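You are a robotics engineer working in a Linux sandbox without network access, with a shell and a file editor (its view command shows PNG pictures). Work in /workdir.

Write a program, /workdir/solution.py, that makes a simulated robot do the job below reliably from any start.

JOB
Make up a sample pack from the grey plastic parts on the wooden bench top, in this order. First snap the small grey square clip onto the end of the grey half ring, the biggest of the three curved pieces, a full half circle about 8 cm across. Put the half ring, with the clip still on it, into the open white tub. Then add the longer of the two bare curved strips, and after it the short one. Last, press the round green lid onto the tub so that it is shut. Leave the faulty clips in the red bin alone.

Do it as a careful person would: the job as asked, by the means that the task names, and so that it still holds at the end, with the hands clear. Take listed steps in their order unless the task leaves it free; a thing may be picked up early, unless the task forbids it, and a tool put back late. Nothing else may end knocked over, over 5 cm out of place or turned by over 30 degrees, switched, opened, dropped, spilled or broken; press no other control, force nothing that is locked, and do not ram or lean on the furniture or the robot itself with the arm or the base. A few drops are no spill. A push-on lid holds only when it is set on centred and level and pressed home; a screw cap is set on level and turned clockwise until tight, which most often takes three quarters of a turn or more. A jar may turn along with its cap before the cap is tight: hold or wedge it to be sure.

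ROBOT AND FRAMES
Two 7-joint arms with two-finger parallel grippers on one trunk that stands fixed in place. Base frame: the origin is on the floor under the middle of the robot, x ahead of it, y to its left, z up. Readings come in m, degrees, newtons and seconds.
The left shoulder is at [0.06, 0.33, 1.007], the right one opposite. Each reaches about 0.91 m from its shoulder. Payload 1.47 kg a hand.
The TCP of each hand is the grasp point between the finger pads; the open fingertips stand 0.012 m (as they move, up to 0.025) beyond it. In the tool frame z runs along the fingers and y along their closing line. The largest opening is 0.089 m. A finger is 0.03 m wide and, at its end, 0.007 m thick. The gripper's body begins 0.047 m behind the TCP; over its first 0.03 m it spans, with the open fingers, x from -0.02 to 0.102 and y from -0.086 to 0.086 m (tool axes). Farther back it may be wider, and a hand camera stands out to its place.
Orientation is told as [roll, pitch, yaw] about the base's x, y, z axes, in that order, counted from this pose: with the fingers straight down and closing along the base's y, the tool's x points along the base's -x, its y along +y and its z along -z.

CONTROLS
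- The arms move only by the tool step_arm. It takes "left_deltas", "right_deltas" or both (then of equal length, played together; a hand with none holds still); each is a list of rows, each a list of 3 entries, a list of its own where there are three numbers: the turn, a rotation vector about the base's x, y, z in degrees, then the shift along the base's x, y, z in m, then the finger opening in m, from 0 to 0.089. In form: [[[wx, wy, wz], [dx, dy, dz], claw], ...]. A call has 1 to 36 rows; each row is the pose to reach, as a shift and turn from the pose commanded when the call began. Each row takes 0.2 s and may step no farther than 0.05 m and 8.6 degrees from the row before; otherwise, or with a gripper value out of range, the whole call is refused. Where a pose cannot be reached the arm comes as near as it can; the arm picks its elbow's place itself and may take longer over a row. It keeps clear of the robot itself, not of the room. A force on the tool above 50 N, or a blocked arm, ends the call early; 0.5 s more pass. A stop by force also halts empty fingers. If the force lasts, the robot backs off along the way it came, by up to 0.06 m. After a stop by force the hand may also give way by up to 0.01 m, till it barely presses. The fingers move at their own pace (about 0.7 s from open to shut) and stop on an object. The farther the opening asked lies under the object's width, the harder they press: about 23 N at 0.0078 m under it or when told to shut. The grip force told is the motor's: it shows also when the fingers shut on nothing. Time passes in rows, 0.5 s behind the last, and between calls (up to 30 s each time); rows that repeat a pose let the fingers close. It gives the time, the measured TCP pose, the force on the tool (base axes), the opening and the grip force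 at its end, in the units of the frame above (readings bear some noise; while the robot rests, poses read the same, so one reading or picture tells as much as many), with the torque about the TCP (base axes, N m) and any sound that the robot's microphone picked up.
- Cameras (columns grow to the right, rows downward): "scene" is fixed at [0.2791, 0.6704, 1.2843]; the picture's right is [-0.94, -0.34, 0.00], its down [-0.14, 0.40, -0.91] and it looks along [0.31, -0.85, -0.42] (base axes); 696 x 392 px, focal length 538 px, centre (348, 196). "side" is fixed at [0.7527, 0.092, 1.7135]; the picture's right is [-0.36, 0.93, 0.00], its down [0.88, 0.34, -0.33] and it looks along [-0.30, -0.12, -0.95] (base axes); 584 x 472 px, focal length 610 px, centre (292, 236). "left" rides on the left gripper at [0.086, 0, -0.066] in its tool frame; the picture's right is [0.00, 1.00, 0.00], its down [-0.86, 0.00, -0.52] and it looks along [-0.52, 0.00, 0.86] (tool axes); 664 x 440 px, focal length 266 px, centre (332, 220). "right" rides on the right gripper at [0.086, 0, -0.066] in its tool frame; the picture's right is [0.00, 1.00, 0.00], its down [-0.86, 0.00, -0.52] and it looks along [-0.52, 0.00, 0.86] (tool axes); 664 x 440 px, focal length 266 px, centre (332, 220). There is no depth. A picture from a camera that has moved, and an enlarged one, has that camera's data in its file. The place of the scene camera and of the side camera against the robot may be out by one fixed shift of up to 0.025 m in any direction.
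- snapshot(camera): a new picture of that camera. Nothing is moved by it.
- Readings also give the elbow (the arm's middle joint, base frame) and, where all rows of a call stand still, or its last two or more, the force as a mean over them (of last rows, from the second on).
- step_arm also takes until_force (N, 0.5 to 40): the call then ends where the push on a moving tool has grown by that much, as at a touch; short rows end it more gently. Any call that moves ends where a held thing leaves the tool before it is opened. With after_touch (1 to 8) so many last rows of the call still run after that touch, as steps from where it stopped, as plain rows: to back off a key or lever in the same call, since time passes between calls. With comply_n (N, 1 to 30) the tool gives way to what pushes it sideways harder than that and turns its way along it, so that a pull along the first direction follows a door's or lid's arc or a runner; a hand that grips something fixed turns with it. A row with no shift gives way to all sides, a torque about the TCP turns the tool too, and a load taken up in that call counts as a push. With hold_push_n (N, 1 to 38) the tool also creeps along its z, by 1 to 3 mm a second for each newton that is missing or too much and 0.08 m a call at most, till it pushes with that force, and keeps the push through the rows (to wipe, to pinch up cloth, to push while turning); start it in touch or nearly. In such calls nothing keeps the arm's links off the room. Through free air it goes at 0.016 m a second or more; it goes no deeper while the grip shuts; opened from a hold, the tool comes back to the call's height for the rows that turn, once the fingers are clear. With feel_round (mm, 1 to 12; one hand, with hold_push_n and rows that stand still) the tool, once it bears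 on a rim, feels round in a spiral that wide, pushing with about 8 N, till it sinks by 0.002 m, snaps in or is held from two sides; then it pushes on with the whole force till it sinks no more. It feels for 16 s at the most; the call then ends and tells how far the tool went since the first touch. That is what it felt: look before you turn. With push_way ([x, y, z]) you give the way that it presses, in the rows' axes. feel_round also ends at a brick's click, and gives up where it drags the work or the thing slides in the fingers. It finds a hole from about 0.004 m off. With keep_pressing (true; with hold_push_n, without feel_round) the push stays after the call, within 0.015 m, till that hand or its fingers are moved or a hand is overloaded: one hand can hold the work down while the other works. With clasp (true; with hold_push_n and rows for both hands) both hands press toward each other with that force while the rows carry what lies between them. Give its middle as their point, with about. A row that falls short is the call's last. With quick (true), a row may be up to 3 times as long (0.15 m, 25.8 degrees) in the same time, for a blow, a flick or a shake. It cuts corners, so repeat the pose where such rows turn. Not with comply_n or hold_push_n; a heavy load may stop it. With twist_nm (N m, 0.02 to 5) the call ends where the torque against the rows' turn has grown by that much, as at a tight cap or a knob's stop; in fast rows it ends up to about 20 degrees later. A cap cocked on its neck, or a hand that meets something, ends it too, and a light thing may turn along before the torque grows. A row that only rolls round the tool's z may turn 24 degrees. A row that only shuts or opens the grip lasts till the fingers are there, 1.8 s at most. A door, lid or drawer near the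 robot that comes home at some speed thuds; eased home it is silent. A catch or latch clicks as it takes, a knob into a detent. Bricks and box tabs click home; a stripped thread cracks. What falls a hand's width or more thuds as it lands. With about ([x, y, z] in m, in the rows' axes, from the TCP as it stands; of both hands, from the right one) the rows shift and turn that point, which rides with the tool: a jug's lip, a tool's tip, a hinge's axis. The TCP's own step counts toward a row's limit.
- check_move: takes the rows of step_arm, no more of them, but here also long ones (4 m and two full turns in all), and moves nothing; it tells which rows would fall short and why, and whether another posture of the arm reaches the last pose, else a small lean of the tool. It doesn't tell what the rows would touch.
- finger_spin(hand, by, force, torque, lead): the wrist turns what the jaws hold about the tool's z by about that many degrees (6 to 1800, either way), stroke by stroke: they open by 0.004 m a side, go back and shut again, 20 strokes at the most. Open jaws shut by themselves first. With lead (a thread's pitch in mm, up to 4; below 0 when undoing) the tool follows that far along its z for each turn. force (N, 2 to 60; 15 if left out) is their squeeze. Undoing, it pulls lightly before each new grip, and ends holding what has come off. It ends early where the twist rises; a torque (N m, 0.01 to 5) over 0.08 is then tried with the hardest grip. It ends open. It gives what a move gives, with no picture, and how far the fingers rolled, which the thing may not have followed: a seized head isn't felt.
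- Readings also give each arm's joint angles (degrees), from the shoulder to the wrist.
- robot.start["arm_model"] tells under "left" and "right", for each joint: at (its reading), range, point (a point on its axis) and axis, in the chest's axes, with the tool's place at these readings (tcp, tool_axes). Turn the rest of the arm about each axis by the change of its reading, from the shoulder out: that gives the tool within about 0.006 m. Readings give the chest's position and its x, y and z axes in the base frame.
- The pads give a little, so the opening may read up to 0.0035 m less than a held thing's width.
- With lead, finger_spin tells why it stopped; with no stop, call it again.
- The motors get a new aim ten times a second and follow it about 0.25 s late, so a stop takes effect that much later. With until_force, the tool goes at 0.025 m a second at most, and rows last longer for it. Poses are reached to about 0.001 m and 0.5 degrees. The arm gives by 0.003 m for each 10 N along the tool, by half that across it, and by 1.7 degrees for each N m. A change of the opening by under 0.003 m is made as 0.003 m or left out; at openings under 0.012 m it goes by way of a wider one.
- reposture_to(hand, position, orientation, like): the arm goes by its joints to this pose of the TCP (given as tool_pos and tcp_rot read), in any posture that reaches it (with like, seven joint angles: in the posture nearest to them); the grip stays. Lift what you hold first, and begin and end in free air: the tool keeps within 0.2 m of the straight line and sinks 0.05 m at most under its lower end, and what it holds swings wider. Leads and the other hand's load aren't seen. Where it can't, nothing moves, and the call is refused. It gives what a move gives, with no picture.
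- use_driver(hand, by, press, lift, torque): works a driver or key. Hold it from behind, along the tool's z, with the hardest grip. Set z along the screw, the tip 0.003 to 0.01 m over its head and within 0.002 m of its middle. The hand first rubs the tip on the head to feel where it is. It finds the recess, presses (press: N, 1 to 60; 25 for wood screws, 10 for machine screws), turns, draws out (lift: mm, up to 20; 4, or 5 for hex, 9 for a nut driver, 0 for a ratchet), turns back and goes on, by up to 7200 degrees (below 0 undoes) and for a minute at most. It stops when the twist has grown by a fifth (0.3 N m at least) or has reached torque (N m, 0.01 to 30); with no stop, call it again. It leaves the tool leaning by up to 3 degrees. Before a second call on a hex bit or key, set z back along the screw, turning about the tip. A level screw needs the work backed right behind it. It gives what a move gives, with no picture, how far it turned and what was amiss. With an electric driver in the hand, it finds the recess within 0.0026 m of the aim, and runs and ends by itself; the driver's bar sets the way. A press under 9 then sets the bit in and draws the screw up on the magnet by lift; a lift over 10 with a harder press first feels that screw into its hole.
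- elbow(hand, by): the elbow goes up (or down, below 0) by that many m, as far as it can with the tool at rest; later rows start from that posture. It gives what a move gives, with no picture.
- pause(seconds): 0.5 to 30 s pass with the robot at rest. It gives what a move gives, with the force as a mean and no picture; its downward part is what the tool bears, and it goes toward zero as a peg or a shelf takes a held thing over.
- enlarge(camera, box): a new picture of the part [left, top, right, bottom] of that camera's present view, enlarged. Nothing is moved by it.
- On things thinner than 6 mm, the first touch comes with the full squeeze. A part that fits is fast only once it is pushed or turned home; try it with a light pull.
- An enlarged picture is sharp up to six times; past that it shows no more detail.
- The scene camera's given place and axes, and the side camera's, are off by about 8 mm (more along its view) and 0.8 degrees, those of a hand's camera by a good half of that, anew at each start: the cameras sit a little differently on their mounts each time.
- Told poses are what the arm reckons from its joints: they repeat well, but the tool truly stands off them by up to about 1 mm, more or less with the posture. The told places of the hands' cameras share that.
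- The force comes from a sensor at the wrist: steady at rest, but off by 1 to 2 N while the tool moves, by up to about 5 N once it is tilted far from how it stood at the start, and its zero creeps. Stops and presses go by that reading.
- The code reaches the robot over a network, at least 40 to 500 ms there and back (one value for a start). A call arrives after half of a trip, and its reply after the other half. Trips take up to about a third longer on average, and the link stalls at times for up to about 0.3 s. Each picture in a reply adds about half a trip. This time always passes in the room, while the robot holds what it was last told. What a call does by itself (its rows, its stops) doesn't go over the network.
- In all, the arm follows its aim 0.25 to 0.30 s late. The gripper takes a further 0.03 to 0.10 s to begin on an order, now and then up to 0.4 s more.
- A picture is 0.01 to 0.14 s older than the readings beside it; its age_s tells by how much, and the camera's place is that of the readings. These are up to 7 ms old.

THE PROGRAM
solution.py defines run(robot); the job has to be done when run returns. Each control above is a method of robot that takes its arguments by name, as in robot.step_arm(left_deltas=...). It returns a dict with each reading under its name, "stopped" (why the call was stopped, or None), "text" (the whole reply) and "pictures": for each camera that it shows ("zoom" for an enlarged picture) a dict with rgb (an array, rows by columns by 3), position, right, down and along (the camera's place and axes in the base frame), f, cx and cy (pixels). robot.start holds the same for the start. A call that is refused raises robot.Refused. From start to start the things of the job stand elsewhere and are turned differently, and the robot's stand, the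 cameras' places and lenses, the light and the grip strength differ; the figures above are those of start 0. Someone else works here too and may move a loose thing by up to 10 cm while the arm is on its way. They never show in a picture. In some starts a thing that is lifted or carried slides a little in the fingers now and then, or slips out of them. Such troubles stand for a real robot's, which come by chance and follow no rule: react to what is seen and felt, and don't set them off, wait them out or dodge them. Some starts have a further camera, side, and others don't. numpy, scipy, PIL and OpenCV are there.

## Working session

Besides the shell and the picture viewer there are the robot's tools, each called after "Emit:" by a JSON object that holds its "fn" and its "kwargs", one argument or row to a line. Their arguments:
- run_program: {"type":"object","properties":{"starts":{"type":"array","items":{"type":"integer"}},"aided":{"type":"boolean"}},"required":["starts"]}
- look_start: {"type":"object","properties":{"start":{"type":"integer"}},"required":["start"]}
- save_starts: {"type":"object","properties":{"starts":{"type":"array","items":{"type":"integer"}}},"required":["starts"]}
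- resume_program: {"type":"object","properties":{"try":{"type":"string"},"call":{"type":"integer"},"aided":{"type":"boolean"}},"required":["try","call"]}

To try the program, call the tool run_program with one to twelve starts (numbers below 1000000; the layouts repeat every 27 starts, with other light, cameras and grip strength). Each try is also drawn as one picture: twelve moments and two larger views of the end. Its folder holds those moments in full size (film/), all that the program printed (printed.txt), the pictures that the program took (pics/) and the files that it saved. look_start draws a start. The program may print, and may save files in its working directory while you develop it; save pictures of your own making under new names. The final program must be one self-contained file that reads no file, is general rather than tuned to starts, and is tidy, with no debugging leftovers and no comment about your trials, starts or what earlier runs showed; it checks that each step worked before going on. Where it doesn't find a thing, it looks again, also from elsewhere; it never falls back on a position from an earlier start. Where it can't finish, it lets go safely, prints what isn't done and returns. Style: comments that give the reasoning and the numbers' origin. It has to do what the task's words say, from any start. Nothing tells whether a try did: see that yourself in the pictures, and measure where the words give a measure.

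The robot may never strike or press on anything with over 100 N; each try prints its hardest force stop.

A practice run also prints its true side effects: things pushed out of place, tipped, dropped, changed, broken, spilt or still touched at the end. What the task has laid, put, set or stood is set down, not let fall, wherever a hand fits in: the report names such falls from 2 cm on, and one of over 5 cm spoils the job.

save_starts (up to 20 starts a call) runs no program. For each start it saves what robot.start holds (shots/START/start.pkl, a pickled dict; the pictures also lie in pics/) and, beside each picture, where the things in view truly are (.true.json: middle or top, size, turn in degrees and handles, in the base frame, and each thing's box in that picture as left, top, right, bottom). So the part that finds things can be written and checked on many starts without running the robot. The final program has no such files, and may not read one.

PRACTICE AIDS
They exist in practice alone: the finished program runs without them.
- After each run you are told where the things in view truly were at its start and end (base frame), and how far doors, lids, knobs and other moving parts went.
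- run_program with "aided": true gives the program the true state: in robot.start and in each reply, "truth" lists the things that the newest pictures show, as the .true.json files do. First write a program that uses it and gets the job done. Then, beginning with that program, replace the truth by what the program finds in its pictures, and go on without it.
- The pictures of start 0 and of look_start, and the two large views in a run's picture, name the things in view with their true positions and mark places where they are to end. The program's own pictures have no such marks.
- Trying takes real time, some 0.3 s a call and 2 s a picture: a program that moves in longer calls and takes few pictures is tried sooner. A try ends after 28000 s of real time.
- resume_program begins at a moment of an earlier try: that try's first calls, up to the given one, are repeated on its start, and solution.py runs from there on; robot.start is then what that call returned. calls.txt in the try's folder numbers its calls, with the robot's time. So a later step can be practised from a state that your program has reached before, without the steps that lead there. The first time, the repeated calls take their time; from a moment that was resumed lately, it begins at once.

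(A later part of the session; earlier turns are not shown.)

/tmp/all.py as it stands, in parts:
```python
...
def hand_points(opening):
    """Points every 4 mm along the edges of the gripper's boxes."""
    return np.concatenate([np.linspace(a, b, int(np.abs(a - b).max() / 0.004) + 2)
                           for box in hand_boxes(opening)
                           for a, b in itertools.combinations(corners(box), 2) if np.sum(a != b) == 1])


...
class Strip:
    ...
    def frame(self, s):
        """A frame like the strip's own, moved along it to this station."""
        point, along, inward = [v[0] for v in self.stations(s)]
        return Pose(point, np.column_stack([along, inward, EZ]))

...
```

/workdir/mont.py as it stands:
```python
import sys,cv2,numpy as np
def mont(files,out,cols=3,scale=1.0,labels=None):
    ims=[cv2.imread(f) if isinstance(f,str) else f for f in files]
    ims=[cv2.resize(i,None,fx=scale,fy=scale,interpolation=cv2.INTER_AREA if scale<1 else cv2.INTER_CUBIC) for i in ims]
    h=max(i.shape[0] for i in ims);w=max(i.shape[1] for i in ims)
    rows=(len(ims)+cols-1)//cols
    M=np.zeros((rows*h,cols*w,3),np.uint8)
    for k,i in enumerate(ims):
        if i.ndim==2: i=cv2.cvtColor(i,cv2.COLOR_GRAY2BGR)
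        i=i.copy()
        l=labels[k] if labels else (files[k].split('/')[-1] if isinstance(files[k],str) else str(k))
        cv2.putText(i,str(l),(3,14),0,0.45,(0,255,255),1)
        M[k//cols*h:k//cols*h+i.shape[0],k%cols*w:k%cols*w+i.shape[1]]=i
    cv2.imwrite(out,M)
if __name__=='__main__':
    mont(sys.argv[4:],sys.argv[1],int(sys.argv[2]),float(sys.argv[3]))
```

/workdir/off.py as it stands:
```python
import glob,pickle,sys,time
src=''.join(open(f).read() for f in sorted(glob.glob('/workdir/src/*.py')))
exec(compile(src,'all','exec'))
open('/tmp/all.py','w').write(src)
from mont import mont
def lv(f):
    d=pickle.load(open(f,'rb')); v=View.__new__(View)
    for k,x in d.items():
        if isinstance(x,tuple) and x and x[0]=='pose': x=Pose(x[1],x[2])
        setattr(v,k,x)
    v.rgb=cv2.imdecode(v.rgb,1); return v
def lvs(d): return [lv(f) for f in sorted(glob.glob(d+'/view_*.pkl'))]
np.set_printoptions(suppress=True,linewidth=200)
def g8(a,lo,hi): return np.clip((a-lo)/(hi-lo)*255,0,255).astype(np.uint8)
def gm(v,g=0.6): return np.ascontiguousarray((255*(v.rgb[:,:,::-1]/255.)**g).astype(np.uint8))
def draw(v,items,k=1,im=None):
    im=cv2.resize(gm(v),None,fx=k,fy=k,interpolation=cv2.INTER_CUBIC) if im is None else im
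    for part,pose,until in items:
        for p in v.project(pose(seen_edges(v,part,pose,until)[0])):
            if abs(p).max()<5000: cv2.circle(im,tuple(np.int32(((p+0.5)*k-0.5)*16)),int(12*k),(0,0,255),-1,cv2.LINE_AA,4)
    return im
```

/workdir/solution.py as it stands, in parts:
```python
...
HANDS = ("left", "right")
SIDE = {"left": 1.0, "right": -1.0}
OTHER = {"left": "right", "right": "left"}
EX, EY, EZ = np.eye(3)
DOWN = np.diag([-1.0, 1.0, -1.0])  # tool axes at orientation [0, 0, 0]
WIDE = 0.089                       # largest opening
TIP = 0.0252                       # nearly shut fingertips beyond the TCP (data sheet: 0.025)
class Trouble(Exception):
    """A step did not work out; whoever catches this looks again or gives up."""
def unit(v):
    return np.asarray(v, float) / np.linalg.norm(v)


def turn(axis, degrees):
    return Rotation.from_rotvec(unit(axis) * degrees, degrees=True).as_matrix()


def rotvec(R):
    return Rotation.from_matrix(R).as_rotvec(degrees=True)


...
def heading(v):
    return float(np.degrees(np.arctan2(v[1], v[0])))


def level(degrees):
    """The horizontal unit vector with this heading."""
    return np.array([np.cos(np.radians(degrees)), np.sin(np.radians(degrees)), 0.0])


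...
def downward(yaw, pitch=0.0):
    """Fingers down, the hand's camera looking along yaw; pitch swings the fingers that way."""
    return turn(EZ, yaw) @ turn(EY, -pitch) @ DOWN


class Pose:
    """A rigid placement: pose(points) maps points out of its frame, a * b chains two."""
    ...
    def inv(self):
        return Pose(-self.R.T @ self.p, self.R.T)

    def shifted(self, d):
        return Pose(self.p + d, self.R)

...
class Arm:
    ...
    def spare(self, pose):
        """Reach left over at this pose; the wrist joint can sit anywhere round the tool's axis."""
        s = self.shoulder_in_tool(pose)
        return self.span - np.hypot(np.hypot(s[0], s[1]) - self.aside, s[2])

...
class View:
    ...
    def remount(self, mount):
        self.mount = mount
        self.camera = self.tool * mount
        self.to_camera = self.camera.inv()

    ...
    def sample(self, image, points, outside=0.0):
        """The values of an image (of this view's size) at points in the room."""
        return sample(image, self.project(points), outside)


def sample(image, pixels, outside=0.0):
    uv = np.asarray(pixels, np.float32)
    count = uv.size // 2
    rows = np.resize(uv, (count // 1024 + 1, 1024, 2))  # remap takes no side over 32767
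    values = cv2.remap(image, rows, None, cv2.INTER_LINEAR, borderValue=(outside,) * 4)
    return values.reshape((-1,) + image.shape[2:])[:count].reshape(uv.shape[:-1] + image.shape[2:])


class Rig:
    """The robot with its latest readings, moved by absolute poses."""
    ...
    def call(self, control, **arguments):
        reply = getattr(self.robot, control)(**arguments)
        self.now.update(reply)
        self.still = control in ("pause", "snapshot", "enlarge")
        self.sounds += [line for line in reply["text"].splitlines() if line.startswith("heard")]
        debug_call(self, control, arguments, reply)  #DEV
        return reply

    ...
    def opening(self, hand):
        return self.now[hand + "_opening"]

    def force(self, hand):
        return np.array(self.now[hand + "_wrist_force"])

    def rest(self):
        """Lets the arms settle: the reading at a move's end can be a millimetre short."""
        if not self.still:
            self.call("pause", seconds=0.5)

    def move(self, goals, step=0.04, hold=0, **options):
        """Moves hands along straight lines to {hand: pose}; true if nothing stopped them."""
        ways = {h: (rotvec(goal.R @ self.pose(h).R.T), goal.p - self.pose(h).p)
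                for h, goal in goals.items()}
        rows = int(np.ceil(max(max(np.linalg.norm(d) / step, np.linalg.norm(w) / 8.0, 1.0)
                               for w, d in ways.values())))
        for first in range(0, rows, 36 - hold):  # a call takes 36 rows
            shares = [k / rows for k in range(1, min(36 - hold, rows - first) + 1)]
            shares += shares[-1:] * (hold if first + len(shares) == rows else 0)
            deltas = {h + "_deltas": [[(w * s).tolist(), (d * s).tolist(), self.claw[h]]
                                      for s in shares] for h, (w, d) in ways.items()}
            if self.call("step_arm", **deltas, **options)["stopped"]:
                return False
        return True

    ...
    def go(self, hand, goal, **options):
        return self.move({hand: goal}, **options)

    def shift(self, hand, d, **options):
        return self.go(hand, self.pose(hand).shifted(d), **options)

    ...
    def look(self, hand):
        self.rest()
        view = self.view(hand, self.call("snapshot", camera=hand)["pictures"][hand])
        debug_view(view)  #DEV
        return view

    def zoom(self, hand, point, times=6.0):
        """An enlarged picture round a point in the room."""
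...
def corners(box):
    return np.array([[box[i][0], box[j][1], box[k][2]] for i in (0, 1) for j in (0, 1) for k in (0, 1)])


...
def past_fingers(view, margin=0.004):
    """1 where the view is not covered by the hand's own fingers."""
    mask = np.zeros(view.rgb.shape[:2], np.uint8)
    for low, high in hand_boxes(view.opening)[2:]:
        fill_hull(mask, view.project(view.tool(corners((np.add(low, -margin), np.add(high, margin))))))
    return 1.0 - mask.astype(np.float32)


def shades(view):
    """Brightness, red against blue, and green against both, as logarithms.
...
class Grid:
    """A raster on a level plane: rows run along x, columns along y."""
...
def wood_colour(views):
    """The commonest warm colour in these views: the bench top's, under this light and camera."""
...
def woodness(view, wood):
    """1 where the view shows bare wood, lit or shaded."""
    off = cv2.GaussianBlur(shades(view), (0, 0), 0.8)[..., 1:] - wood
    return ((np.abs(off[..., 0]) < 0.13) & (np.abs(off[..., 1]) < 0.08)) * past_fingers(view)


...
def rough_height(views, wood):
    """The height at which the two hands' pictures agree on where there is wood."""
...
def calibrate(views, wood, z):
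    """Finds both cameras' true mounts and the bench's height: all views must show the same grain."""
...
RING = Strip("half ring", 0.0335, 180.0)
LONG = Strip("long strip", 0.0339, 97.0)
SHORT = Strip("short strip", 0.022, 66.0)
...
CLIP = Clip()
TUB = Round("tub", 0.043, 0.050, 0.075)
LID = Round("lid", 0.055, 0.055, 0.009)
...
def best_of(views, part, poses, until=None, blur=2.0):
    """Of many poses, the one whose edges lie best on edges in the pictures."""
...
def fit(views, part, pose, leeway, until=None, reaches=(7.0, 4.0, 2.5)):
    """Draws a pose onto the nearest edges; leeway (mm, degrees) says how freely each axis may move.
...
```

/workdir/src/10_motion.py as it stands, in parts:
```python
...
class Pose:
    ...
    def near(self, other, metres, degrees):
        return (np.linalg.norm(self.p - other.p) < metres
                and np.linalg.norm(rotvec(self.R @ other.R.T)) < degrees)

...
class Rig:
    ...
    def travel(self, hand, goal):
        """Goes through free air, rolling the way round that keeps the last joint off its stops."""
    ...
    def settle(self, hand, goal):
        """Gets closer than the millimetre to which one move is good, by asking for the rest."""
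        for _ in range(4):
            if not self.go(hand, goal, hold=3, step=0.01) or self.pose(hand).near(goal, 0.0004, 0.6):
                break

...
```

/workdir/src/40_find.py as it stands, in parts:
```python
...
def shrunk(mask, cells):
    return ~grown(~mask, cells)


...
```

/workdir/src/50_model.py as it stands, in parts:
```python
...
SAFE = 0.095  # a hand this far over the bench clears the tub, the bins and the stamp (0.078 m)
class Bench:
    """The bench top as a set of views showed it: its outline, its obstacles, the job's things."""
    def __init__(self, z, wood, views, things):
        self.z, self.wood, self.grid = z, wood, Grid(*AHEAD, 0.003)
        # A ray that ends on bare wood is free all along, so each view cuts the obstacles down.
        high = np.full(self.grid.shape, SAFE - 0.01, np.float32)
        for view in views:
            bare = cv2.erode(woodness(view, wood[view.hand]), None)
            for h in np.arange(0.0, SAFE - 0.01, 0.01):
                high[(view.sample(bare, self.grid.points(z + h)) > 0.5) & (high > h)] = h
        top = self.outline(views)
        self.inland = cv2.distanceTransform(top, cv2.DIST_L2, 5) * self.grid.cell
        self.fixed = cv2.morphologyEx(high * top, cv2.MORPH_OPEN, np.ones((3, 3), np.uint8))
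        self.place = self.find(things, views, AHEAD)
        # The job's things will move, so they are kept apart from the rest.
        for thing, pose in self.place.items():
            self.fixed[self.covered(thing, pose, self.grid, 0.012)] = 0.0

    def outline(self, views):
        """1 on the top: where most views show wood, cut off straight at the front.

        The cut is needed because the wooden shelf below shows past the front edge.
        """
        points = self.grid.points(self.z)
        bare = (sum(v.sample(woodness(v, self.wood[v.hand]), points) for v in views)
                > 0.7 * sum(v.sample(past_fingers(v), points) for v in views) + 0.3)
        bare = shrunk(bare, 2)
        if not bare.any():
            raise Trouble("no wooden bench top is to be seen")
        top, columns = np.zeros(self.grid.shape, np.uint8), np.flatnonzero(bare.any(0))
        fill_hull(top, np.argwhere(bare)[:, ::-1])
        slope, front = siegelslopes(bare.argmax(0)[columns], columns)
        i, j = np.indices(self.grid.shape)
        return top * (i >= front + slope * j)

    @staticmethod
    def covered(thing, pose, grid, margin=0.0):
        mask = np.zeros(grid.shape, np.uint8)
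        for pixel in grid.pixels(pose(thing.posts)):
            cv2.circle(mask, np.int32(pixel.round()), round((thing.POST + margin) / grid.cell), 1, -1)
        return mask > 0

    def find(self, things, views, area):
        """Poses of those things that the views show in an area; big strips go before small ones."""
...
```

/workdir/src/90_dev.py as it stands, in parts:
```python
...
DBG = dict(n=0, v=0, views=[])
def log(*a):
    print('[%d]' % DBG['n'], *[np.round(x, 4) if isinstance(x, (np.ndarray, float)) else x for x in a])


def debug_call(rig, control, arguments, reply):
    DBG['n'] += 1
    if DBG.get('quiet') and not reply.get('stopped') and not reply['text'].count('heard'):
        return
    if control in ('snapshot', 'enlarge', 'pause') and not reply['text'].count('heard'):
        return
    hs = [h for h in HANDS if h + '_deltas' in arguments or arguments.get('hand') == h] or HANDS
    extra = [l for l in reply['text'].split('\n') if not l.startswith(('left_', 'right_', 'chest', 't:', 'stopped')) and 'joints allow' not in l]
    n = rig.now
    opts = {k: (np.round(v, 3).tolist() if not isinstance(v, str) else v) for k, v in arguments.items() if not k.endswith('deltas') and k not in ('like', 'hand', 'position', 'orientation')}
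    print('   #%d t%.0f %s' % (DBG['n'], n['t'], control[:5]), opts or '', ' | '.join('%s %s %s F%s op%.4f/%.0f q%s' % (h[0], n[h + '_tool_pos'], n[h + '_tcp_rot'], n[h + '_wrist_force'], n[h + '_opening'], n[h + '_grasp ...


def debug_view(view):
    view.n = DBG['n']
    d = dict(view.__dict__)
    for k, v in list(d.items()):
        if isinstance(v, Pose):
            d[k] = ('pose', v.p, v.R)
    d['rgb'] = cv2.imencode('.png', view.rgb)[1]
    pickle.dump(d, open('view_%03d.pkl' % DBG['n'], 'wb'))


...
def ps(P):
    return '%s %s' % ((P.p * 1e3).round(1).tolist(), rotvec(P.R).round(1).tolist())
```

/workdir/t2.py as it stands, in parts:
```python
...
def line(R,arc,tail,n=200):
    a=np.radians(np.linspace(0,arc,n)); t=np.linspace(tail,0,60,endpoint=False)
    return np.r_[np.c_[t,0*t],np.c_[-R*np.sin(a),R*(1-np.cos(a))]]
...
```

View /workdir/v/a.png

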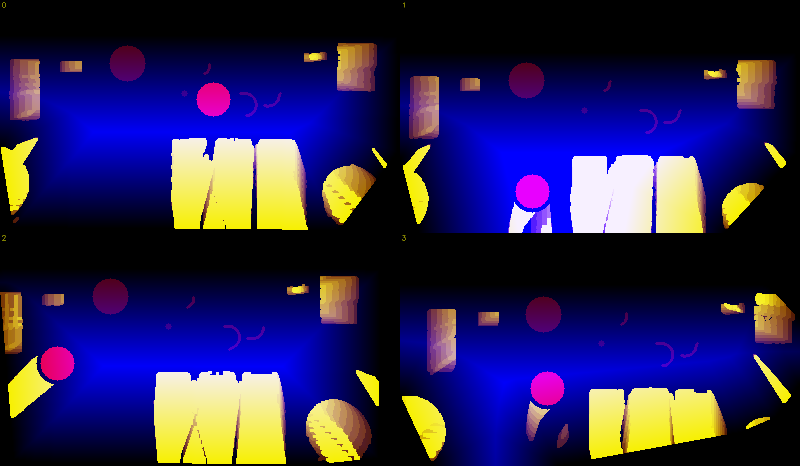

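```bash
cd /workdir && python - <<'E'
f='src/50_model.py'
s=open(f).read()
a=s.index("    def outline(self, views):"); b=s.index("    @staticmethod")
s=s[:a]+'''    def behind_edge(self, views):
        """How far each cell lies behind the front edge, where most views begin to show wood.

        A robust line is fitted, because the wooden shelf below shows past a part of the edge.
        """
        points = self.grid.points(self.z)
        bare = shrunk(sum(v.sample(woodness(v, self.wood[v.hand]), points) for v in views)
                      > 0.7 * sum(v.sample(past_fingers(v), points) for v in views) + 0.3, 1)
        columns = np.flatnonzero(bare.any(0))
        if len(columns) < 50:
            raise Trouble("no wooden bench top is to be seen")
        slope, front = siegelslopes(bare.argmax(0)[columns], columns)
        i, j = np.indices(self.grid.shape)
        return np.float32((i - front - slope * j) * self.grid.cell)

'''+s[b:]
s=s.replace('''        top = self.outline(views)
        self.inland = cv2.distanceTransform(top, cv2.DIST_L2, 5) * self.grid.cell
        self.fixed = cv2.morphologyEx(high * top, cv2.MORPH_OPEN, np.ones((3, 3), np.uint8))
''','''        self.inland = self.behind_edge(views)
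        self.fixed = cv2.morphologyEx(high * (self.inland > 0.01), cv2.MORPH_OPEN, np.ones((3, 3), np.uint8))
''')
open(f,'w').write(s)
E
cat > src/60_job.py <<'E'


# ---------------------------------------------------------------- grips

PAD = 0.016                                         # half the width of a finger pad
OPEN = {RING: 0.020, LONG: 0.022, SHORT: 0.022, CLIP: 0.026, TUB: 0.030}  # 6 mm and more to spare
RELEASE = 0.013                                     # the fingers go straight to no smaller opening
# The ring is held 38 degrees from its tail: far enough to leave the clip's hand room, and at an
# angle that turns much of the push along the tail into a push against a pad.
RING_GRIP = RING.frame(RING.radius * np.radians(38.0))
# The clip with its mouth at the tail's tip, in the ring's frame: its slots face outward.
MATE = Pose([RING.TAIL, 0.0, 0.0], np.column_stack([-EX, -EZ, -EY]))
RING_AND_CLIP = np.concatenate([RING.posts + EZ * RING.HIGH / 2.0, RING.posts - EZ * RING.HIGH / 2.0,
                                corners(((-0.001, -0.0022, -0.0073), (0.0145, 0.0022, 0.0073)))])


def pinch(spot, yaw, pitch=0.0):
    """Pads on the bench at a spot; leaning, they touch it with one corner, near that spot."""
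    R = downward(yaw, pitch)
    return Pose(spot - R @ [np.clip(pitch / 30.0, -0.7, 0.7) * PAD, 0.0, TIP]
                + EZ * (1.0 - min(abs(pitch) / 30.0, 0.7)) * PAD * np.sin(np.radians(abs(pitch))), R)


def proper_grips(part, pose, z):
    """The upright grips from which the job can go on, with the camera on the end that matters."""
    if part is CLIP:
        # 18 mm behind the mouth, the pads hold the side rails and leave 2 mm of the mouth free.
        at, ways = pose * Pose([-0.018, 0.0, 0.0]), (180.0,)
    else:
        # Flat pads on a curve close 2.1 mm inside it: half the bulge over their width.
        at = pose * (RING_GRIP if part is RING else part.frame(part.halfway)) * Pose([0.0, 0.0021, 0.0])
        ways = (180.0,) if part is RING else (0.0, 180.0)
    return [pinch(np.append(at.p[:2], z), heading(at.R[:, 0]) + way) for way in ways]


def rough_grips(part, pose, z):
    """Any grips, leaning too, that will do to move a part that lies too far off or hemmed in."""
    if part is CLIP:
        frames = [pose * Pose(CLIP.middle, turn(EZ, yaw)) for yaw in (0.0, 90.0)]
    else:
        frames = [pose * part.frame(part.halfway + s * part.length) * Pose([0.0, 0.001, 0.0])
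                  for s in (0.0, -0.15, 0.15, -0.3, 0.3)]
    return [pinch(np.append(at.p[:2], z), heading(at.R[:, 0]) + way, pitch)
            for at in frames for way in (0.0, 180.0) for pitch in (0.0, -15.0, 15.0, -30.0, 30.0)]


def wall_grip(foot, yaw, side):
    """A pinch on the tub's wall with the fingers leaning 35 degrees toward yaw, for a long reach.

    The pads follow the wall's slope of 5.3 degrees and take its upper 20 mm, evenly about its middle.
    """
    out = level(yaw + 90.0 * side)
    return Pose(foot + 0.048 * out - 0.0076 * level(yaw) + EZ * (TUB.HIGH + 0.010),
                turn(np.cross(EZ, out), 5.3) @ downward(yaw + 180.0, -35.0))


def deepest(load):
    """The tool's pose, from the tub's foot, that brings a load (points, tool frame) lowest in it.

    The finger links are wider than the tub. Leaning lets one of them sink in beside the load,
    and brings the ring's free end down on the floor.
    """
    best = (np.inf, None)
    offsets = np.stack(np.meshgrid(np.arange(-6, 7), np.arange(-6, 7), 0), -1).reshape(-1, 3) * 0.0015
    for roll in np.arange(-21.0, 22.0, 3.0):
        R = turn(EX, roll) @ DOWN
        points = np.concatenate([load, hand_points(RELEASE)]) @ R.T
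        centre, _ = cv2.minEnclosingCircle(np.float32(points[:len(load), :2] * 1000.0))
        shifts = offsets - np.append(centre, 0.0) / 1000.0
        out = np.linalg.norm(points[:, :2] + shifts[:, None, :2], axis=-1) + 0.0025  # margin to the wall
        floor = np.interp(out, (TUB.foot - 0.001, TUB.top - 0.001), (0.003, TUB.HIGH))
        shifts[:, 2] = (floor - points[:, 2]).max(1)
        cost = shifts[:, 2] + points[:len(load), 2].mean() + 0.05 * np.linalg.norm(offsets, axis=1)
        cost += abs(roll) * 1e-4  # 10 degrees of lean must gain a millimetre
        best = min(best, (cost.min(), Pose(shifts[cost.argmin()], R)), key=lambda pair: pair[0])
    return best[1]


def about(point, yaw):
    """A turn about the upright through a point."""
    return Pose(point, turn(EZ, yaw)) * Pose(-point)


def best(options):
    """Of tuples that begin with a score, the one with the highest."""
    return max(options, key=lambda option: option[0], default=(-1.0, None))


# ---------------------------------------------------------------- the job

# Where the hands go to look over the bench: x, y (to the hand's own side), height, yaw, pitch.
# Turning and leaning between the pictures is what lets them show how the cameras are mounted.
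SWEEP = ((0.60, 0.20, 0.17, 15, 0), (0.60, 0.15, 0.15, 90, 0),
         (0.55, 0.20, 0.16, 165, -25), (0.56, 0.20, 0.15, 50, -25))
FARTHER = ((0.55, 0.42, 0.20, 120, 0), (0.70, 0.36, 0.18, 170, -25), (0.70, 0.14, 0.18, 150, -25),
           (0.45, 0.17, 0.30, 60, 0))


class Job:
    def __init__(self, robot):
        self.rig = Rig(robot)
        self.z = self.wood = self.bench = None
        self.loose = [RING, LONG, SHORT, CLIP, TUB, LID]  # what should still be on the bench
        self.held = {}                                    # hand: (thing, its pose in the tool's frame)

    # ------------------------------------------------------------ getting about

    def above(self, hand, pose):
        """The pose raised, if need be, till the hand and its load clear everything on the bench."""
        points = hand_points(RELEASE)
        if hand in self.held:
            thing, grip = self.held[hand]
            points = np.concatenate([points, grip(thing.posts)])
        return pose.shifted(EZ * max(self.z + SAFE - pose(points)[:, 2].min(), 0.0))

    def rise(self, *hands):
        goals = {h: self.above(h, self.rig.pose(h)) for h in hands}
        goals = {h: goal for h, goal in goals.items() if not goal.near(self.rig.pose(h), 0.008, 1.0)}
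        if goals:
            self.rig.move(goals, step=0.02)

    def fly(self, hand, goal):
        """Up, across, and down only as long as nothing is touched."""
        self.rise(hand)
        self.rig.travel(hand, self.above(hand, goal))
        if not self.rig.pose(hand).near(goal, 0.003, 1.0) and not self.rig.go(hand, goal, until_force=5.0):
            raise Trouble("something is in the hand's way")

    def park(self, hand):
        goal = Pose([0.42, 0.42 * SIDE[hand], self.z + 0.22], downward(90.0 * SIDE[hand]))
        if not self.rig.pose(hand).near(goal, 0.05, 20.0):
            self.fly(hand, goal)

    def ease(self, hand, pose):
        return min(self.rig.arm[hand].ease(pose), self.rig.arm[hand].ease(self.above(hand, pose)) + 0.015)

    def nearer(self, point, hands=HANDS):
        return min(hands, key=lambda h: np.linalg.norm(point - self.rig.arm[h].shoulder))

    def free(self):
        return [h for h in HANDS if h not in self.held]

    # ------------------------------------------------------------ looking

    def sweep(self, stands):
        views = []
        self.rig.claw = dict.fromkeys(HANDS, WIDE)
        self.rise(*HANDS)
        for x, y, height, yaw, pitch in stands:
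            goals = {h: Pose([x, y * SIDE[h], self.z + height], downward(yaw * SIDE[h], pitch)) for h in HANDS}
            self.rig.move(goals)
            views += [self.rig.look(h) for h in HANDS]
        return views

    def feel_bench(self, views, z):
        """The bench's height by touch, one hand after the other on the barest wood under each."""
        grid, heights = Grid((0.50, -0.30), (0.68, 0.30), 0.003), []
        points = grid.points(z)
        bare = np.minimum(*[v.sample(woodness(v, self.wood[v.hand]) + 1.0 - past_fingers(v), points)
                            for v in views])
        room = cv2.distanceTransform(np.pad(np.uint8(bare > 0.5), 1), cv2.DIST_L2, 5)[1:-1, 1:-1]
        self.rig.claw = dict.fromkeys(HANDS, 0.0)
        for hand in HANDS:
            start = self.rig.pose(hand)
            spot = points.reshape(-1, 3)[np.argmax(room * (points[..., 1] * SIDE[hand] > 0.0))]
            touch = pinch(spot, 45.0 * SIDE[hand])
            self.rig.go(hand, touch.shifted(EZ * 0.11))
            # The pictures give the height to about 25 mm; the last part goes slowly.
            if (self.rig.go(hand, touch.shifted(EZ * 0.035), until_force=4.0)
                    and not self.rig.go(hand, touch.shifted(-EZ * 0.035), step=0.002, until_force=3.0)):
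                self.rig.rest()
                heights.append(self.rig.pose(hand).p[2] - TIP)
            self.rig.go(hand, touch.shifted(EZ * 0.14))
            self.rig.go(hand, start)
        log('touch', z, heights)  #DEV
        if not heights:
            raise Trouble("the bench top cannot be felt")
        return float(np.mean(heights) if np.ptp(heights) < 0.003 else min(heights))

    def survey(self):
        """Looks over the whole bench; the first time, also finds its height and the cameras' mounts."""
        rig = self.rig
        if self.z is None:
            rig.move({h: Pose([0.45, 0.17 * SIDE[h], rig.arm[h].shoulder[2] + 0.12], downward(0.0))
                      for h in HANDS})
            high = [rig.look(h) for h in HANDS]
            self.wood = {v.hand: wood_colour([v]) for v in high}
            self.z = self.feel_bench(high, rough_height(high, self.wood))
            views = self.sweep(SWEEP)
            self.wood = {h: wood_colour([v for v in views if v.hand == h]) for h in HANDS}
            rig.mount = calibrate(views, self.wood, self.z)
            for view in high:
                view.remount(rig.mount[view.hand])
            views += high
        else:
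            for hand in HANDS:
                self.park(hand)
            views = self.sweep(SWEEP)
        self.bench = Bench(self.z, self.wood, views, self.loose)
        if len(self.bench.place) < len(self.loose):
            self.bench = Bench(self.z, self.wood, views + self.sweep(FARTHER), self.loose)

    def vantage(self, hand, point):
        """An easy pose, turned little from the present one, that has a point in view before the fingers."""
        arm, options = self.rig.arm[hand], []
        sight = Pose(self.rig.mount[hand].p, turn(EY, -20.0))
        for yaw, lean in itertools.product(range(0, 360, 15), (0.0, 15.0, 30.0, 45.0)):
            R = turn(np.cross(point - arm.shoulder, EZ), lean) @ downward(yaw)
            pose, ray = Pose(point - R @ sight.p, R), R @ sight.R[:, 2]
            pose = pose.shifted(ray * (self.above(hand, pose).p[2] - pose.p[2]) / ray[2])
            cost = np.linalg.norm(rotvec(R @ self.rig.pose(hand).R.T)) * 2e-5 + (1.0 + ray[2]) * 0.03
            options.append((min(arm.ease(pose), 0.01) - cost, pose))
        return best(options)[1]

    def examine(self, hand, thing, stand=None):
        """Looks at a thing from above and notes where it is now; it may have been moved."""
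        for _ in range(3):
            was = self.bench.middle(thing)
            self.park(OTHER[hand])
            self.fly(hand, self.above(hand, stand) if stand else self.vantage(hand, was + EZ * thing.HIGH / 2.0))
            view = self.rig.look(hand)
            found = self.bench.find([thing], [view], (was - 0.17, was + 0.17))
            if not found:
                raise Trouble(f"the {thing.name} is no longer where it was")
            self.bench.place.update(found)
            if np.linalg.norm(self.bench.middle(thing) - was) < 0.02:
                if thing in (RING, CLIP):
                    zoomed = self.rig.zoom(hand, was, 6.0 if thing is CLIP else 2.5)
                    self.bench.place[thing] = sharpen(thing, zoomed, found[thing], self.wood[hand])
                return view
            stand = None
        raise Trouble(f"the {thing.name} does not stay in one place")

    def check_hold(self, hand):
        """Empty fingers read 0; the thinnest thing held, a strip's bulge, keeps them 3 mm apart."""
        if self.rig.opening(hand) < 0.001:
            raise Trouble(f"the {self.held.pop(hand)[0].name} is not in the fingers")

    # ------------------------------------------------------------ taking and setting down

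    def rate(self, hand, thing, grip, room):
        """The least margin, in reach, wrist roll or room round the hand; below 0 the grip is out."""
        return min(self.ease(hand, grip), room(grip(hand_points(OPEN[thing]))).min() - 0.004, 0.02)

    def take(self, hand, thing, grip):
        """Goes down on a thing from above and shuts the fingers on it."""
        rig = self.rig
        rig.claw[hand] = OPEN[thing]
        self.fly(hand, grip.shifted(EZ * 0.010))
        rig.go(hand, grip.shifted(-EZ * (0.0 if thing is TUB else 0.003)), step=0.002, until_force=3.0)
        if rig.pose(hand).p[2] > grip.p[2] + 0.003:
            raise Trouble(f"the fingers did not get down beside the {thing.name}")
        rig.grip(hand, 0.0)
        self.held[hand] = (thing, grip.inv() * self.bench.place.pop(thing))
        self.check_hold(hand)

    def set_down(self, hand, goal):
        """Lowers what a hand holds from above a pose till it stands, lets go and rises."""
        rig = self.rig
        thing, grip = self.held[hand]
        if rig.go(hand, goal.shifted(EZ * 0.008), until_force=3.0):
            rig.go(hand, goal.shifted(-EZ * 0.008), step=0.002, until_force=2.5)
        rig.grip(hand, OPEN[thing])
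        self.bench.place[thing] = Pose(np.append(rig.pose(hand).p[:2], goal.p[2]), goal.R) * grip
        del self.held[hand]
        self.rise(hand)

    def bring_near(self, part, hands):
        """Moves a part that cannot be gripped properly where it lies to where one of hands can."""
        room, pose, middle = self.bench.room(part), self.bench.place[part], self.bench.middle(part)
        spots = self.bench.spots(0.02 + np.linalg.norm(part.posts - part.middle, axis=1).max(), part)
        spots = spots[np.argsort(np.linalg.norm(spots - self.rig.arm[hands[0]].shoulder, axis=1).clip(0.62)
                                 + 0.3 * np.linalg.norm(spots - middle, axis=1) - room(spots).clip(0, 0.07))]
        margin, carrier, grip = best((self.rate(h, part, g, room) - 0.03 * (1.0 + g.R[2, 2]), h, g)
                                     for h in self.free() for g in rough_grips(part, pose, self.z))
        moves = [Pose((spot - middle) * (1, 1, 0)) * about(middle, yaw)
                 for spot in spots[:24:2] for yaw in (0, 45, -45, 90, -90, 135, -135, 180)]
        gain, move = best((min(self.rate(carrier, part, move * grip, room) + 0.01,
                               max(self.rate(h, part, g, room) for h in hands
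                                   for g in proper_grips(part, move * pose, self.z))) - 1e-5 * k, move)
                          for k, move in enumerate(moves))
        log('bring_near', part.name, carrier, margin, gain)  #DEV
        if min(margin, gain) < -0.008:
            raise Trouble(f"the {part.name} lies where the fingers cannot get at it")
        self.park(OTHER[carrier])
        self.take(carrier, part, grip)
        self.rise(carrier)
        self.rig.travel(carrier, self.above(carrier, move * grip))
        self.check_hold(carrier)
        self.set_down(carrier, move * grip)

    def best_grip(self, part, hands):
        self.bench.middle(part)
        room = self.bench.room(part)
        return best((self.rate(h, part, g, room) + 1e-3 * self.rig.arm[h].ease(g), h, g)
                    for h in hands for g in proper_grips(part, self.bench.place[part], self.z))

    def fetch(self, part, hands):
        """Picks a part up with one of these hands, and tells with which."""
        for _ in range(7):
            margin, hand, grip = self.best_grip(part, hands)
            self.rig.claw[hand] = WIDE if part is RING else OPEN[part]
            if margin < 0.0:
                self.examine(self.nearer(self.bench.middle(part), self.free()), part)
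                if self.best_grip(part, hands)[0] < 0.0:
                    self.bring_near(part, hands)
                continue
            self.examine(hand, part, grip)
            margin, taker, fresh = self.best_grip(part, hands)
            if margin < 0.0 or taker != hand or not fresh.near(grip, 0.025, 50.0):
                continue
            if part is CLIP:
                # Only from low down does the camera see into the mouth.
                self.fly(hand, fresh.shifted(EZ * 0.012))
                view = self.rig.zoom(hand, self.bench.middle(CLIP))
                self.bench.place[CLIP] = sharpen(CLIP, view, self.bench.place[CLIP], self.wood[hand])
                grip, fresh = fresh, self.best_grip(part, [hand])[2]
                if not fresh.near(grip, 0.005, 10.0):
                    continue
            self.take(hand, part, fresh)
            self.rise(hand)
            self.check_hold(hand)
            return hand
        raise Trouble(f"no grip on the {part.name} was found")

    # ------------------------------------------------------------ the tub

    def tub_margins(self, spots):
        """How well the tub would stand at each spot: in reach of both hands, and in nobody's way."""
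        bench = self.bench
        margins = [bench.room(TUB)(spots) - TUB.top - 0.015, bench.at(bench.inland, spots) - TUB.foot - 0.015]
        margins += [self.rig.arm[h].spare(pinch(spot + EZ * 0.1, 0.0)) for h in HANDS for spot in spots]
        margins[2:] = np.reshape(margins[2:], (2, -1))
        for part in (RING, CLIP, LONG, SHORT):
            if part in bench.place:
                points = proper_grips(part, bench.place[part], self.z)[0](hand_points(OPEN[part]))
                points = points[points[:, 2] < self.z + TUB.HIGH + 0.005, :2]
                margins.append(np.linalg.norm(spots[:, None, :2] - points, axis=-1).min(1) - TUB.top - 0.01)
        if LID in bench.place:
            margins.append(np.linalg.norm(spots - bench.middle(LID), axis=1) - 0.2)
        return np.min(margins, 0)

    def way_round(self, start, end):
        """A point to go by, and how high to lift, to carry the tub low past what stands between."""
        high = cv2.dilate(self.bench.heights(TUB), np.ones((5, 5), np.uint8))
        vias = np.concatenate([[(start + end) / 2.0], self.bench.spots(TUB.top, TUB)])
        lifts, lengths = np.zeros((2, len(vias)))
        for a, b in ((start, vias), (vias, end)):
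            length = np.linalg.norm(b - a, axis=1)
            ahead = (b - a) / np.maximum(length, 1e-6)[:, None]
            for share, angle in itertools.product(np.linspace(0.0, 1.0, 30), range(-80, 81, 20)):
                front = a + share * (b - a) + TUB.top * ahead @ turn(EZ, angle)
                lifts = np.maximum(lifts, self.bench.at(high, front))
            lengths += length
        k = np.argmin(lengths + 5.0 * lifts)
        return vias[k], lifts[k] + 0.015

    def move_tub(self):
        """Brings the tub, by a pinch on its wall, to the best spot, unless it stands well enough."""
        rig, spots = self.rig, self.bench.spots(TUB.top, TUB)
        for examined in (False, True):
            foot = self.bench.middle(TUB)
            here, margins = self.tub_margins(foot[None])[0], self.tub_margins(spots)
            k = np.argmax(np.minimum(margins, 0.025) - 0.01 * np.linalg.norm(spots - foot, axis=1))
            log('tub', here, margins[k], spots[k])  #DEV
            if here > min(0.0, margins[k] - 0.015):
                return
            if not examined:
                self.examine(self.nearer(foot, self.free()), TUB)
        room, way = self.bench.room(TUB), spots[k] - foot
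        grips = [(h, wall_grip(foot, heading(foot - rig.arm[h].shoulder) + swivel, side))
                 for h in self.free() for swivel in (0, -15, 15, -30, 30) for side in (-1, 1)]
        margin, hand, grip = best((min(self.ease(h, g), self.ease(h, g.shifted(way)), 0.03) - 1e-4 * n, h, g)
                                  for n, (h, g) in enumerate(grips))
        if margin < -0.005:
            raise Trouble("the tub is out of reach")
        via, lift = self.way_round(foot, spots[k])
        log('carry', hand, margin, via, lift)  #DEV
        self.park(OTHER[hand])
        self.take(hand, TUB, grip)
        for point in (foot, via, spots[k]):
            if not rig.go(hand, grip.shifted(point - foot + EZ * lift), step=0.02):
                raise Trouble("the tub met something on its way")
            self.check_hold(hand)
        self.set_down(hand, grip.shifted(way))

    # ------------------------------------------------------------ snapping the clip on

    def measure_in_hand(self, hand):
        """Finds how the ring or the clip sits in the fingers, where it may have slid."""
        part, grip = self.held[hand]
        self.check_hold(hand)
        tool = self.rig.pose(hand)
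        if part is RING:
            view, until = self.rig.zoom(hand, (tool * grip)([0.005, 0.0, 0.0]), 4.0), 0.004
            # It can slide along its curve, up or down, and turn about the closing line.
            pose = best_of([view], RING, view.tool * grip, (0, 0, 7, 0, 12, 10), (1, 1, 0.5, 1, 3, 0.7),
                           Pose(RING.centre, RING_GRIP.R), until)
            pose, share = fit([view], RING, pose, [1, 1, 1, 1, 3, 2], until)
        else:
            view = self.rig.zoom(hand, (tool * grip)(CLIP.middle), 5.0)
            # Along the line of sight only its size tells, so coarse steps will do that way.
            eye = (view.tool * grip).inv()(view.camera.p) - CLIP.middle
            pivot = Pose(CLIP.middle, turn(EY, np.degrees(np.arctan2(eye[0], eye[2]))))
            pose = best_of([view], CLIP, view.tool * grip, (7, 0.6, 6, 0, 12, 0), (0.25, 0.3, 2, 1, 4, 1), pivot)
            pose, share = fit([view], CLIP, pose, [3, 1, 3, 0.7, 5, 0.7])
        log('in hand', part.name, share, ps(grip.inv() * view.tool.inv() * pose))  #DEV
        if share < 0.6:
            raise Trouble(f"the {part.name} does not sit well in the fingers")
        self.held[hand] = (part, view.tool.inv() * pose)
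        return pose

    def junction(self, ring_hand):
        """Where to hold the ring so that the hands meet in a V, with bare wood behind the tail."""
        hands = (ring_hand, OTHER[ring_hand])
        mounts = (self.held[hands[0]][1].inv(), MATE * self.held[hands[1]][1].inv())
        room, options = self.bench.room(), []
        for x, y, swivel in itertools.product(np.arange(0.52, 0.72, 0.03), np.arange(-0.12, 0.13, 0.03),
                                              range(-40, 41, 10)):
            across = level(90.0 * SIDE[ring_hand] + swivel)
            inward, up = unit(across - EZ), unit(across + EZ) * -np.sign(mounts[0].R[2, 2])
            ring = Pose([x, y, self.z + 0.085], np.column_stack([np.cross(inward, up), inward, up]))
            margins = [room(ring(RING.posts)).min() - 0.02]
            for hand, mount in zip(hands, mounts):
                tool = ring * mount
                ray = ring.p - (tool * self.rig.mount[hand]).p
                behind = ring.p + np.linspace(0.0, -0.085 / ray[2], 8)[:, None] * ray
                margins += [self.rig.arm[hand].ease(tool) - 0.005, room(tool(hand_points(RELEASE)[::3])).min() - 0.02,
                            max(min(room(behind).min(), self.bench.at(self.bench.inland, behind[-1:])[0]), 0.002)]
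            options.append((min(*margins, 0.025) - 2e-5 * abs(swivel) - 0.01 * abs(y), ring))
        margin, ring = best(options)
        log('junction', margin, ps(ring))  #DEV
        if margin < -0.01:
            raise Trouble("the hands have no room to meet")
        return ring

    def sight_tail(self, ring_hand):
        """The clip's pose at the tail's tip, as the clip's own camera sees the tail from two places.

        Measured so, the two arms' errors against each other drop out.
        """
        hand, views = OTHER[ring_hand], []
        ring = self.measure_in_hand(ring_hand)
        self.fly(hand, ring * MATE * Pose([-0.06, 0.0, 0.0]) * self.held[hand][1].inv())
        self.measure_in_hand(hand)
        for gap in (0.06, 0.008):
            self.rig.go(hand, ring * MATE * Pose([-gap, 0.0, 0.0]) * self.held[hand][1].inv(), step=0.02)
            views.append(self.rig.zoom(hand, ring([0.008, 0.0, 0.0])))
        seen = best_of(views, RING, ring, (4, 4, 4, 0, 0, 0), (0.33,) * 6, until=-0.002)
        seen, share = fit(views, RING, seen, [3, 3, 3, 0.5, 3, 0.5], -0.002)
        log('tail', share, ps(ring.inv() * seen))  #DEV
        if share < 0.6:
            raise Trouble("the half ring's end is not to be seen")
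        return seen * MATE

    def push_on(self, ring_hand, aim):
        """Slides the clip over the tail and presses it home; true if it snapped and holds."""
        rig, hand = self.rig, OTHER[ring_hand]
        mount, way, up = self.held[hand][1].inv(), aim.R[:, 0], aim.R[:, 2]
        rig.settle(hand, aim * Pose([-0.003, 0.0, 0.0]) * mount)
        rig.rest()
        idle, ring_at, heard = rig.force(hand), rig.pose(ring_hand).p, len(rig.sounds)

        def depth():
            log('  at', ((aim.inv() * rig.pose(hand) * mount.inv()).p * 1e3 - aim.R.T @ (rig.pose(ring_hand).p - ring_at) * 1e3).round(1), ((rig.force(hand) - idle) @ aim.R).round(1))  #DEV
            return ((rig.pose(hand) * mount.inv()).p - aim.p - rig.pose(ring_hand).p + ring_at) @ way

        def snapped():
            return any("snap" in sound or "click" in sound for sound in rig.sounds[heard:])

        def relax():
            for _ in range(3):
                rig.rest()
                load = rig.force(hand) - idle
                if np.linalg.norm(load) < 1.2:
                    break
                rig.shift(hand, load * 0.0007, step=0.002)  # the two arms give 0.8 mm a newton

        depth()  #DEV
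        rig.go(hand, aim * Pose([0.003, 0.0, 0.0]) * mount, step=0.001, until_force=3.0)
        if depth() < 0.0015:
            return False
        # The clip's floor begins 3.5 mm in, with an edge that stops the tail unless it runs along
        # the slotted plate.
        rig.shift(hand, -0.003 * up, step=0.001)
        rig.shift(hand, 0.008 * way, step=0.001, until_force=6.0)
        if depth() < 0.006:
            return False
        rig.shift(hand, 0.002 * up, step=0.001)
        for push in (8, 11, 14, 17, 20, 24, 28, 33, 38):
            if snapped() or depth() > 0.017:  # deeper than the clip is long: something slides
                break
            rig.call("step_arm", **{hand + "_deltas": [[[0, 0, 0], [0, 0, 0], 0.0]] * 8},
                     hold_push_n=push, push_way=way.tolist())
        depth()  #DEV
        relax()
        depth()  #DEV
        # The weakest fit takes 5 N to pull off, so 2.5 N try it without harm.
        holds = snapped() and not rig.shift(hand, -0.007 * way, step=0.0005, until_force=2.5)
        depth()  #DEV
        relax()
        return holds

    def snap_clip(self):
        rig = self.rig
        self.move_tub()
        ring_hand = "left" if self.bench.middle(RING)[1] > self.bench.middle(CLIP)[1] else "right"
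        hand = OTHER[ring_hand]
        self.fetch(RING, [ring_hand])
        self.fetch(CLIP, [hand])
        self.park(hand)
        self.fly(ring_hand, self.junction(ring_hand) * self.held[ring_hand][1].inv())
        # Depth along the camera's line of sight is known least well, so further tries vary that.
        for offset in (0.0003, -0.0006, 0.0011):
            aim = self.sight_tail(ring_hand) * Pose([0.0, 0.0, offset])
            if self.push_on(ring_hand, aim):
                self.loose.remove(CLIP)
                del self.held[hand]
                rig.grip(hand, OPEN[CLIP])
                rig.shift(hand, 0.05 * aim.R[:, 2], step=0.01)
                self.park(hand)
                return
            rig.shift(hand, -0.025 * aim.R[:, 0], step=0.005)
        raise Trouble("the clip did not snap on")

    # ------------------------------------------------------------ packing

    def over_tub(self, hand, deep):
        """The easiest of the poses round the tub's axis that are like deep."""
        foot, now = self.bench.middle(TUB), self.rig.pose(hand)
        poses = [Pose(foot, turn(EZ, yaw)) * deep for yaw in range(0, 360, 10)]
        return best((min(self.ease(hand, pose), 0.02) - 2e-5 * np.linalg.norm(rotvec(pose.R @ now.R.T)), pose)
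                    for pose in poses)

    def pack(self, part):
        rig = self.rig
        hand = next((h for h in self.held if self.held[h][0] is part), None)
        if hand is None:
            self.move_tub()
            hand = self.fetch(part, HANDS)
        for _ in range(3):
            if part is RING:
                self.measure_in_hand(hand)
            deep = deepest(self.held[hand][1](RING_AND_CLIP if part is RING else part.posts))
            margin, goal = self.over_tub(hand, deep)
            log('deep', ps(deep), margin)  #DEV
            if margin < -0.003:
                self.move_tub()
                continue
            was = self.bench.middle(TUB)
            self.examine(hand, TUB, goal)
            goal = goal.shifted(self.bench.middle(TUB) - was)
            if self.ease(hand, goal) > -0.005:
                break
        else:
            raise Trouble("the tub is out of reach")
        self.check_hold(hand)
        rig.travel(hand, self.above(hand, goal))
        if rig.go(hand, goal.shifted(EZ * 0.006), until_force=3.0):
            rig.go(hand, goal.shifted(-EZ * 0.003), step=0.002, until_force=2.0)
        log('short by', rig.pose(hand).p - goal.p)  #DEV
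        if rig.pose(hand).p[2] > goal.p[2] + 0.016:
            raise Trouble(f"the {part.name} did not go down into the tub")
        rig.grip(hand, RELEASE)
        del self.held[hand]
        self.rise(hand)
        self.loose.remove(part)
        rig.claw[hand] = WIDE
        self.examine(hand, TUB)
        rig.zoom(hand, self.bench.middle(TUB), 2.5)
E
cat >> src/40_find.py <<'E'


def sharpen(part, view, pose, wood):
    """Turns a rough pose of the ring or the clip into an exact one, with the right end foremost."""
    if part is RING:
        # Lying on its other edge it covers nearly the same curve, but with the tail at the far end.
        middle = RING.frame(RING.halfway)
        twins = [pose, pose * middle * Pose(R=turn(EY, 180.0)) * middle.inv()]
        twins = [best_of([view], RING, twin, (4, 4, 0, 0, 0, 9), (0.5, 0.5, 1, 1, 1, 1), middle) for twin in twins]
        fits = [fit([view], RING, twin, [3, 3, 0.5, 2, 2, 3]) for twin in twins]
        log('ring twins', [round(f[1], 2) for f in fits])  #DEV
        pose, share = max(fits, key=lambda found: found[1])
    else:
        middle = Pose(CLIP.middle)
        pose = best_of([view], CLIP, pose, (3, 3, 0, 0, 0, 90), (0.33, 0.33, 1, 1, 1, 3), middle)
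        if pose.inv()(view.camera.p)[0] < 0.0:
            pose = pose * middle * Pose(R=turn(EZ, 180.0)) * middle.inv()
        pose, share = fit([view], CLIP, pose, [2, 2, 0.5, 0.5, 0.5, 3])
        # Wood shows through the mouth, where the closed end shows grey.
        warm = view.sample(shades(view), pose([(-0.0008, y, -0.0006) for y in np.linspace(-0.003, 0.003, 7)]
                                              + [(x, 0.0, 0.0017) for x in np.linspace(-0.011, -0.003, 7)]))[:, 1]
        log('clip', share, warm[:7].mean() - warm[7:].mean(), wood[0] - warm[7:].mean(), pose.inv()(view.camera.p))  #DEV
        if warm[:7].mean() - warm[7:].mean() < 0.5 * (wood[0] - warm[7:].mean()):
            pose = pose * middle * Pose(R=turn(EZ, 180.0)) * middle.inv()
    if share < 0.5:
        raise Trouble(f"what lies there does not look like the {part.name}")
    return pose
E
cat > e5.py <<'E'


def run(robot):
    job = Job(robot); DBG['quiet']=True
    try:
        job.survey(); job.snap_clip()
        for p in (RING,LONG,SHORT): job.pack(p)
    except Trouble as t: log('TROUBLE',t)
E
python - <<'E'
s=open('/workdir/src/90_dev.py').read()
a=s.index("def debug_call"); b=s.index("def debug_view")
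s=s[:a]+'''def debug_call(rig, control, arguments, reply):
    DBG['n'] += 1
    if control in ('snapshot', 'enlarge', 'pause') and not reply['text'].count('heard'):
        return
    hs = [h for h in HANDS if h + '_deltas' in arguments or arguments.get('hand') == h] or HANDS
    extra = [l for l in reply['text'].split('\\n') if not l.startswith(('left_', 'right_', 'chest', 't:', 'stopped')) and 'joints allow' not in l]
    n = rig.now
    opts = {k: (np.round(v, 3).tolist() if not isinstance(v, str) else v) for k, v in arguments.items() if not k.endswith('deltas') and k not in ('like', 'hand', 'position', 'orientation')}
    print('   #%d t%.0f %s' % (DBG['n'], n['t'], control[:5]), opts or '', ' | '.join('%s %s %s F%s op%.4f/%.0f q%s' % (h[0], n[h + '_tool_pos'], n[h + '_tcp_rot'], n[h + '_wrist_force'], n[h + '_opening'], n[h + '_grasp_force'], [int(q) for q in n[h + '_joint angles']]) for h in hs), ('STOP ' + reply['stopped'][:110]) if reply.get('stopped') else '', extra or '', file=open('log.txt', 'a'))


'''+s[b:]
s=s.replace("else x for x in a])\n","else x for x in a], file=open('log.txt', 'a'))\n")
open('/workdir/src/90_dev.py','w').write(s)
E
cat src/*.py e5.py > solution.py; python - <<'E'
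from off import *
F=turn(EX,180)
for part in (RING,LONG,SHORT):
    pose=Pose([0.6,0,0.8237]); g=proper_grips(part,pose,0.82)[0]; H=g.inv()*pose
    load=H(RING_AND_CLIP if part is RING else part.posts); t=time.time(); d=deepest(load)
    print(part.name,d.p,rotvec(d.R@DOWN),d(load)[:,2].min(),d(load)[:,2].mean(),time.time()-t)
for p in (-30,-15,0,15,30):
    g=pinch(np.zeros(3),0,p); print(p,g(np.array([[-PAD,0,TIP],[PAD,0,TIP]])).round(4).tolist())
E
```

```text
half ring [-0.00064351  0.0189227   0.04561892] [9. 0. 0.] 0.011860940492877954 0.021805345252830722 0.17433857917785645
long strip [-0.00131999 -0.00826301  0.0431626 ] [0. 0. 0.] 0.021662602610894977 0.02166260261089498 0.1864767074584961
short strip [-0.00144363 -0.00331508  0.0431626 ] [0. 0. 0.] 0.021662602610894977 0.021662602610894977 0.16761350631713867
-30 [[0.0042, 0.0, 0.0], [-0.0236, 0.0, 0.016]]
-15 [[0.0077, 0.0, 0.0], [-0.0232, 0.0, 0.0083]]
0 [[0.016, 0.0, 0.0], [-0.016, 0.0, 0.0]]
15 [[0.0232, 0.0, 0.0083], [-0.0077, 0.0, 0.0]]
30 [[0.0236, 0.0, 0.016], [-0.0042, 0.0, 0.0]]
```

```bash
cd /workdir && sed -i 's/rig.go(hand, goal.shifted(-EZ \* 0.003), step=0.002, until_force=2.0)/rig.go(hand, goal.shifted(-EZ * 0.010), step=0.002, until_force=2.0)/' src/60_job.py && cat src/*.py e5.py > solution.py
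cat > lg.sh <<'E'
#!/bin/bash
# lg.sh RUN [all]  : the notes of a try
for d in /workdir/runs/$1*; do echo "== $d"; if [ -n "$2" ]; then cat $d/log.txt; else grep -v '^   #' $d/log.txt | grep -v '\] find' ; grep -h -o "^   #[0-9]* \|heard[^']*" $d/log.txt | grep -B1 heard | tr '\n' ' '; echo; fi; cat $d/printed.txt; done
E
chmod +x lg.sh
```

```text
(no output)
```

Emit:
{"fn": "run_program", "kwargs": {
  "starts": [1]
}}

```text
start 1: the program ran to its end; ended at 257 s after 149 calls; force stops 0; side effects: tub was pushed out of place; tub is still touched; picture: runs/017_start1/film.png
truly, at the start (base frame, m): half ring middle [0.662, 0.145, 0.824], turned -103.0 degrees; packing tub middle [0.842, -0.281, 0.858], turned -58.0 degrees; long curved strip middle [0.647, 0.215, 0.824], turned -168.0 degrees; short curved strip middle [0.556, 0.021, 0.824], turned -154.0 degrees; tub lid middle [0.54, -0.22, 0.824], turned 180.0 degrees; rubber stamp middle [0.518, 0.34, 0.859], turned -85.0 degrees; gauge block middle [0.548, -0.37, 0.83], turned -90.0 degrees; grey clip middle [0.63, -0.047, 0.822], turned 180.0 degrees
truly, at the end (base frame, m): half ring middle [0.436, 0.323, 0.918], turned 18.0 degrees; packing tub middle [0.434, 0.317, 0.947], turned -8.0 degrees; long curved strip middle [0.647, 0.215, 0.824], turned -168.0 degrees; short curved strip middle [0.556, 0.021, 0.824], turned -154.0 degrees; grey clip middle [0.456, 0.291, 0.923], turned 16.0 degrees; rubber stamp middle [0.518, 0.34, 0.859], turned -85.0 degrees; ink pad middle [0.548, 0.46, 0.828], turned -90.0 degrees; gauge block middle [0.548, -0.37, 0.83], turned -90.0 degrees; red peak marker middle [0.601, -0.502, 0.839], slid to 0.0 (shut 0.0, open 0.025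); pull tester fork middle [0.597, -0.52, 0.839], slid to -0.0 (shut 0.0, open 0.025); tub lid middle [0.54, -0.22, 0.824], turned 180.0 degrees; half-moulded clip middle [0.831, 0.221, 0.826], turned -80.0 degrees; red reject bin middle [0.848, 0.23, 0.857], turned -90.0 degrees
truly, parts that move: desk lamp switch slides from 0 (shut) to 2 (open) mm: -0 at the start, -0 to -0 on the way, -0 at the end; bottom left parts cabinet drawer slides from 0 (shut) to 125 (open) mm: 0 at the start, 0 to 0 on the way, 0 at the end; red peak marker slides from 0 (shut) to 25 (open) mm: 0 at the start, 0 to 0 on the way, 0 at the end; bottom third parts cabinet drawer slides from 0 (shut) to 125 (open) mm: 0 at the start, 0 to 0 on the way, 0 at the end; pull tester fork slides from 0 (shut) to 25 (open) mm: -0 at the start, -0 to -0 on the way, -0 at the end; bottom second parts cabinet drawer slides from 0 (shut) to 125 (open) mm: 0 at the start, 0 to 0 on the way, 0 at the end; bottom right parts cabinet drawer slides from 0 (shut) to 125 (open) mm: 0 at the start, 0 to 0 on the way, 0 at the end; third right parts cabinet drawer slides from 0 (shut) to 125 (open) mm: 0 at the start, 0 to 0 on the way, 0 at the end
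```

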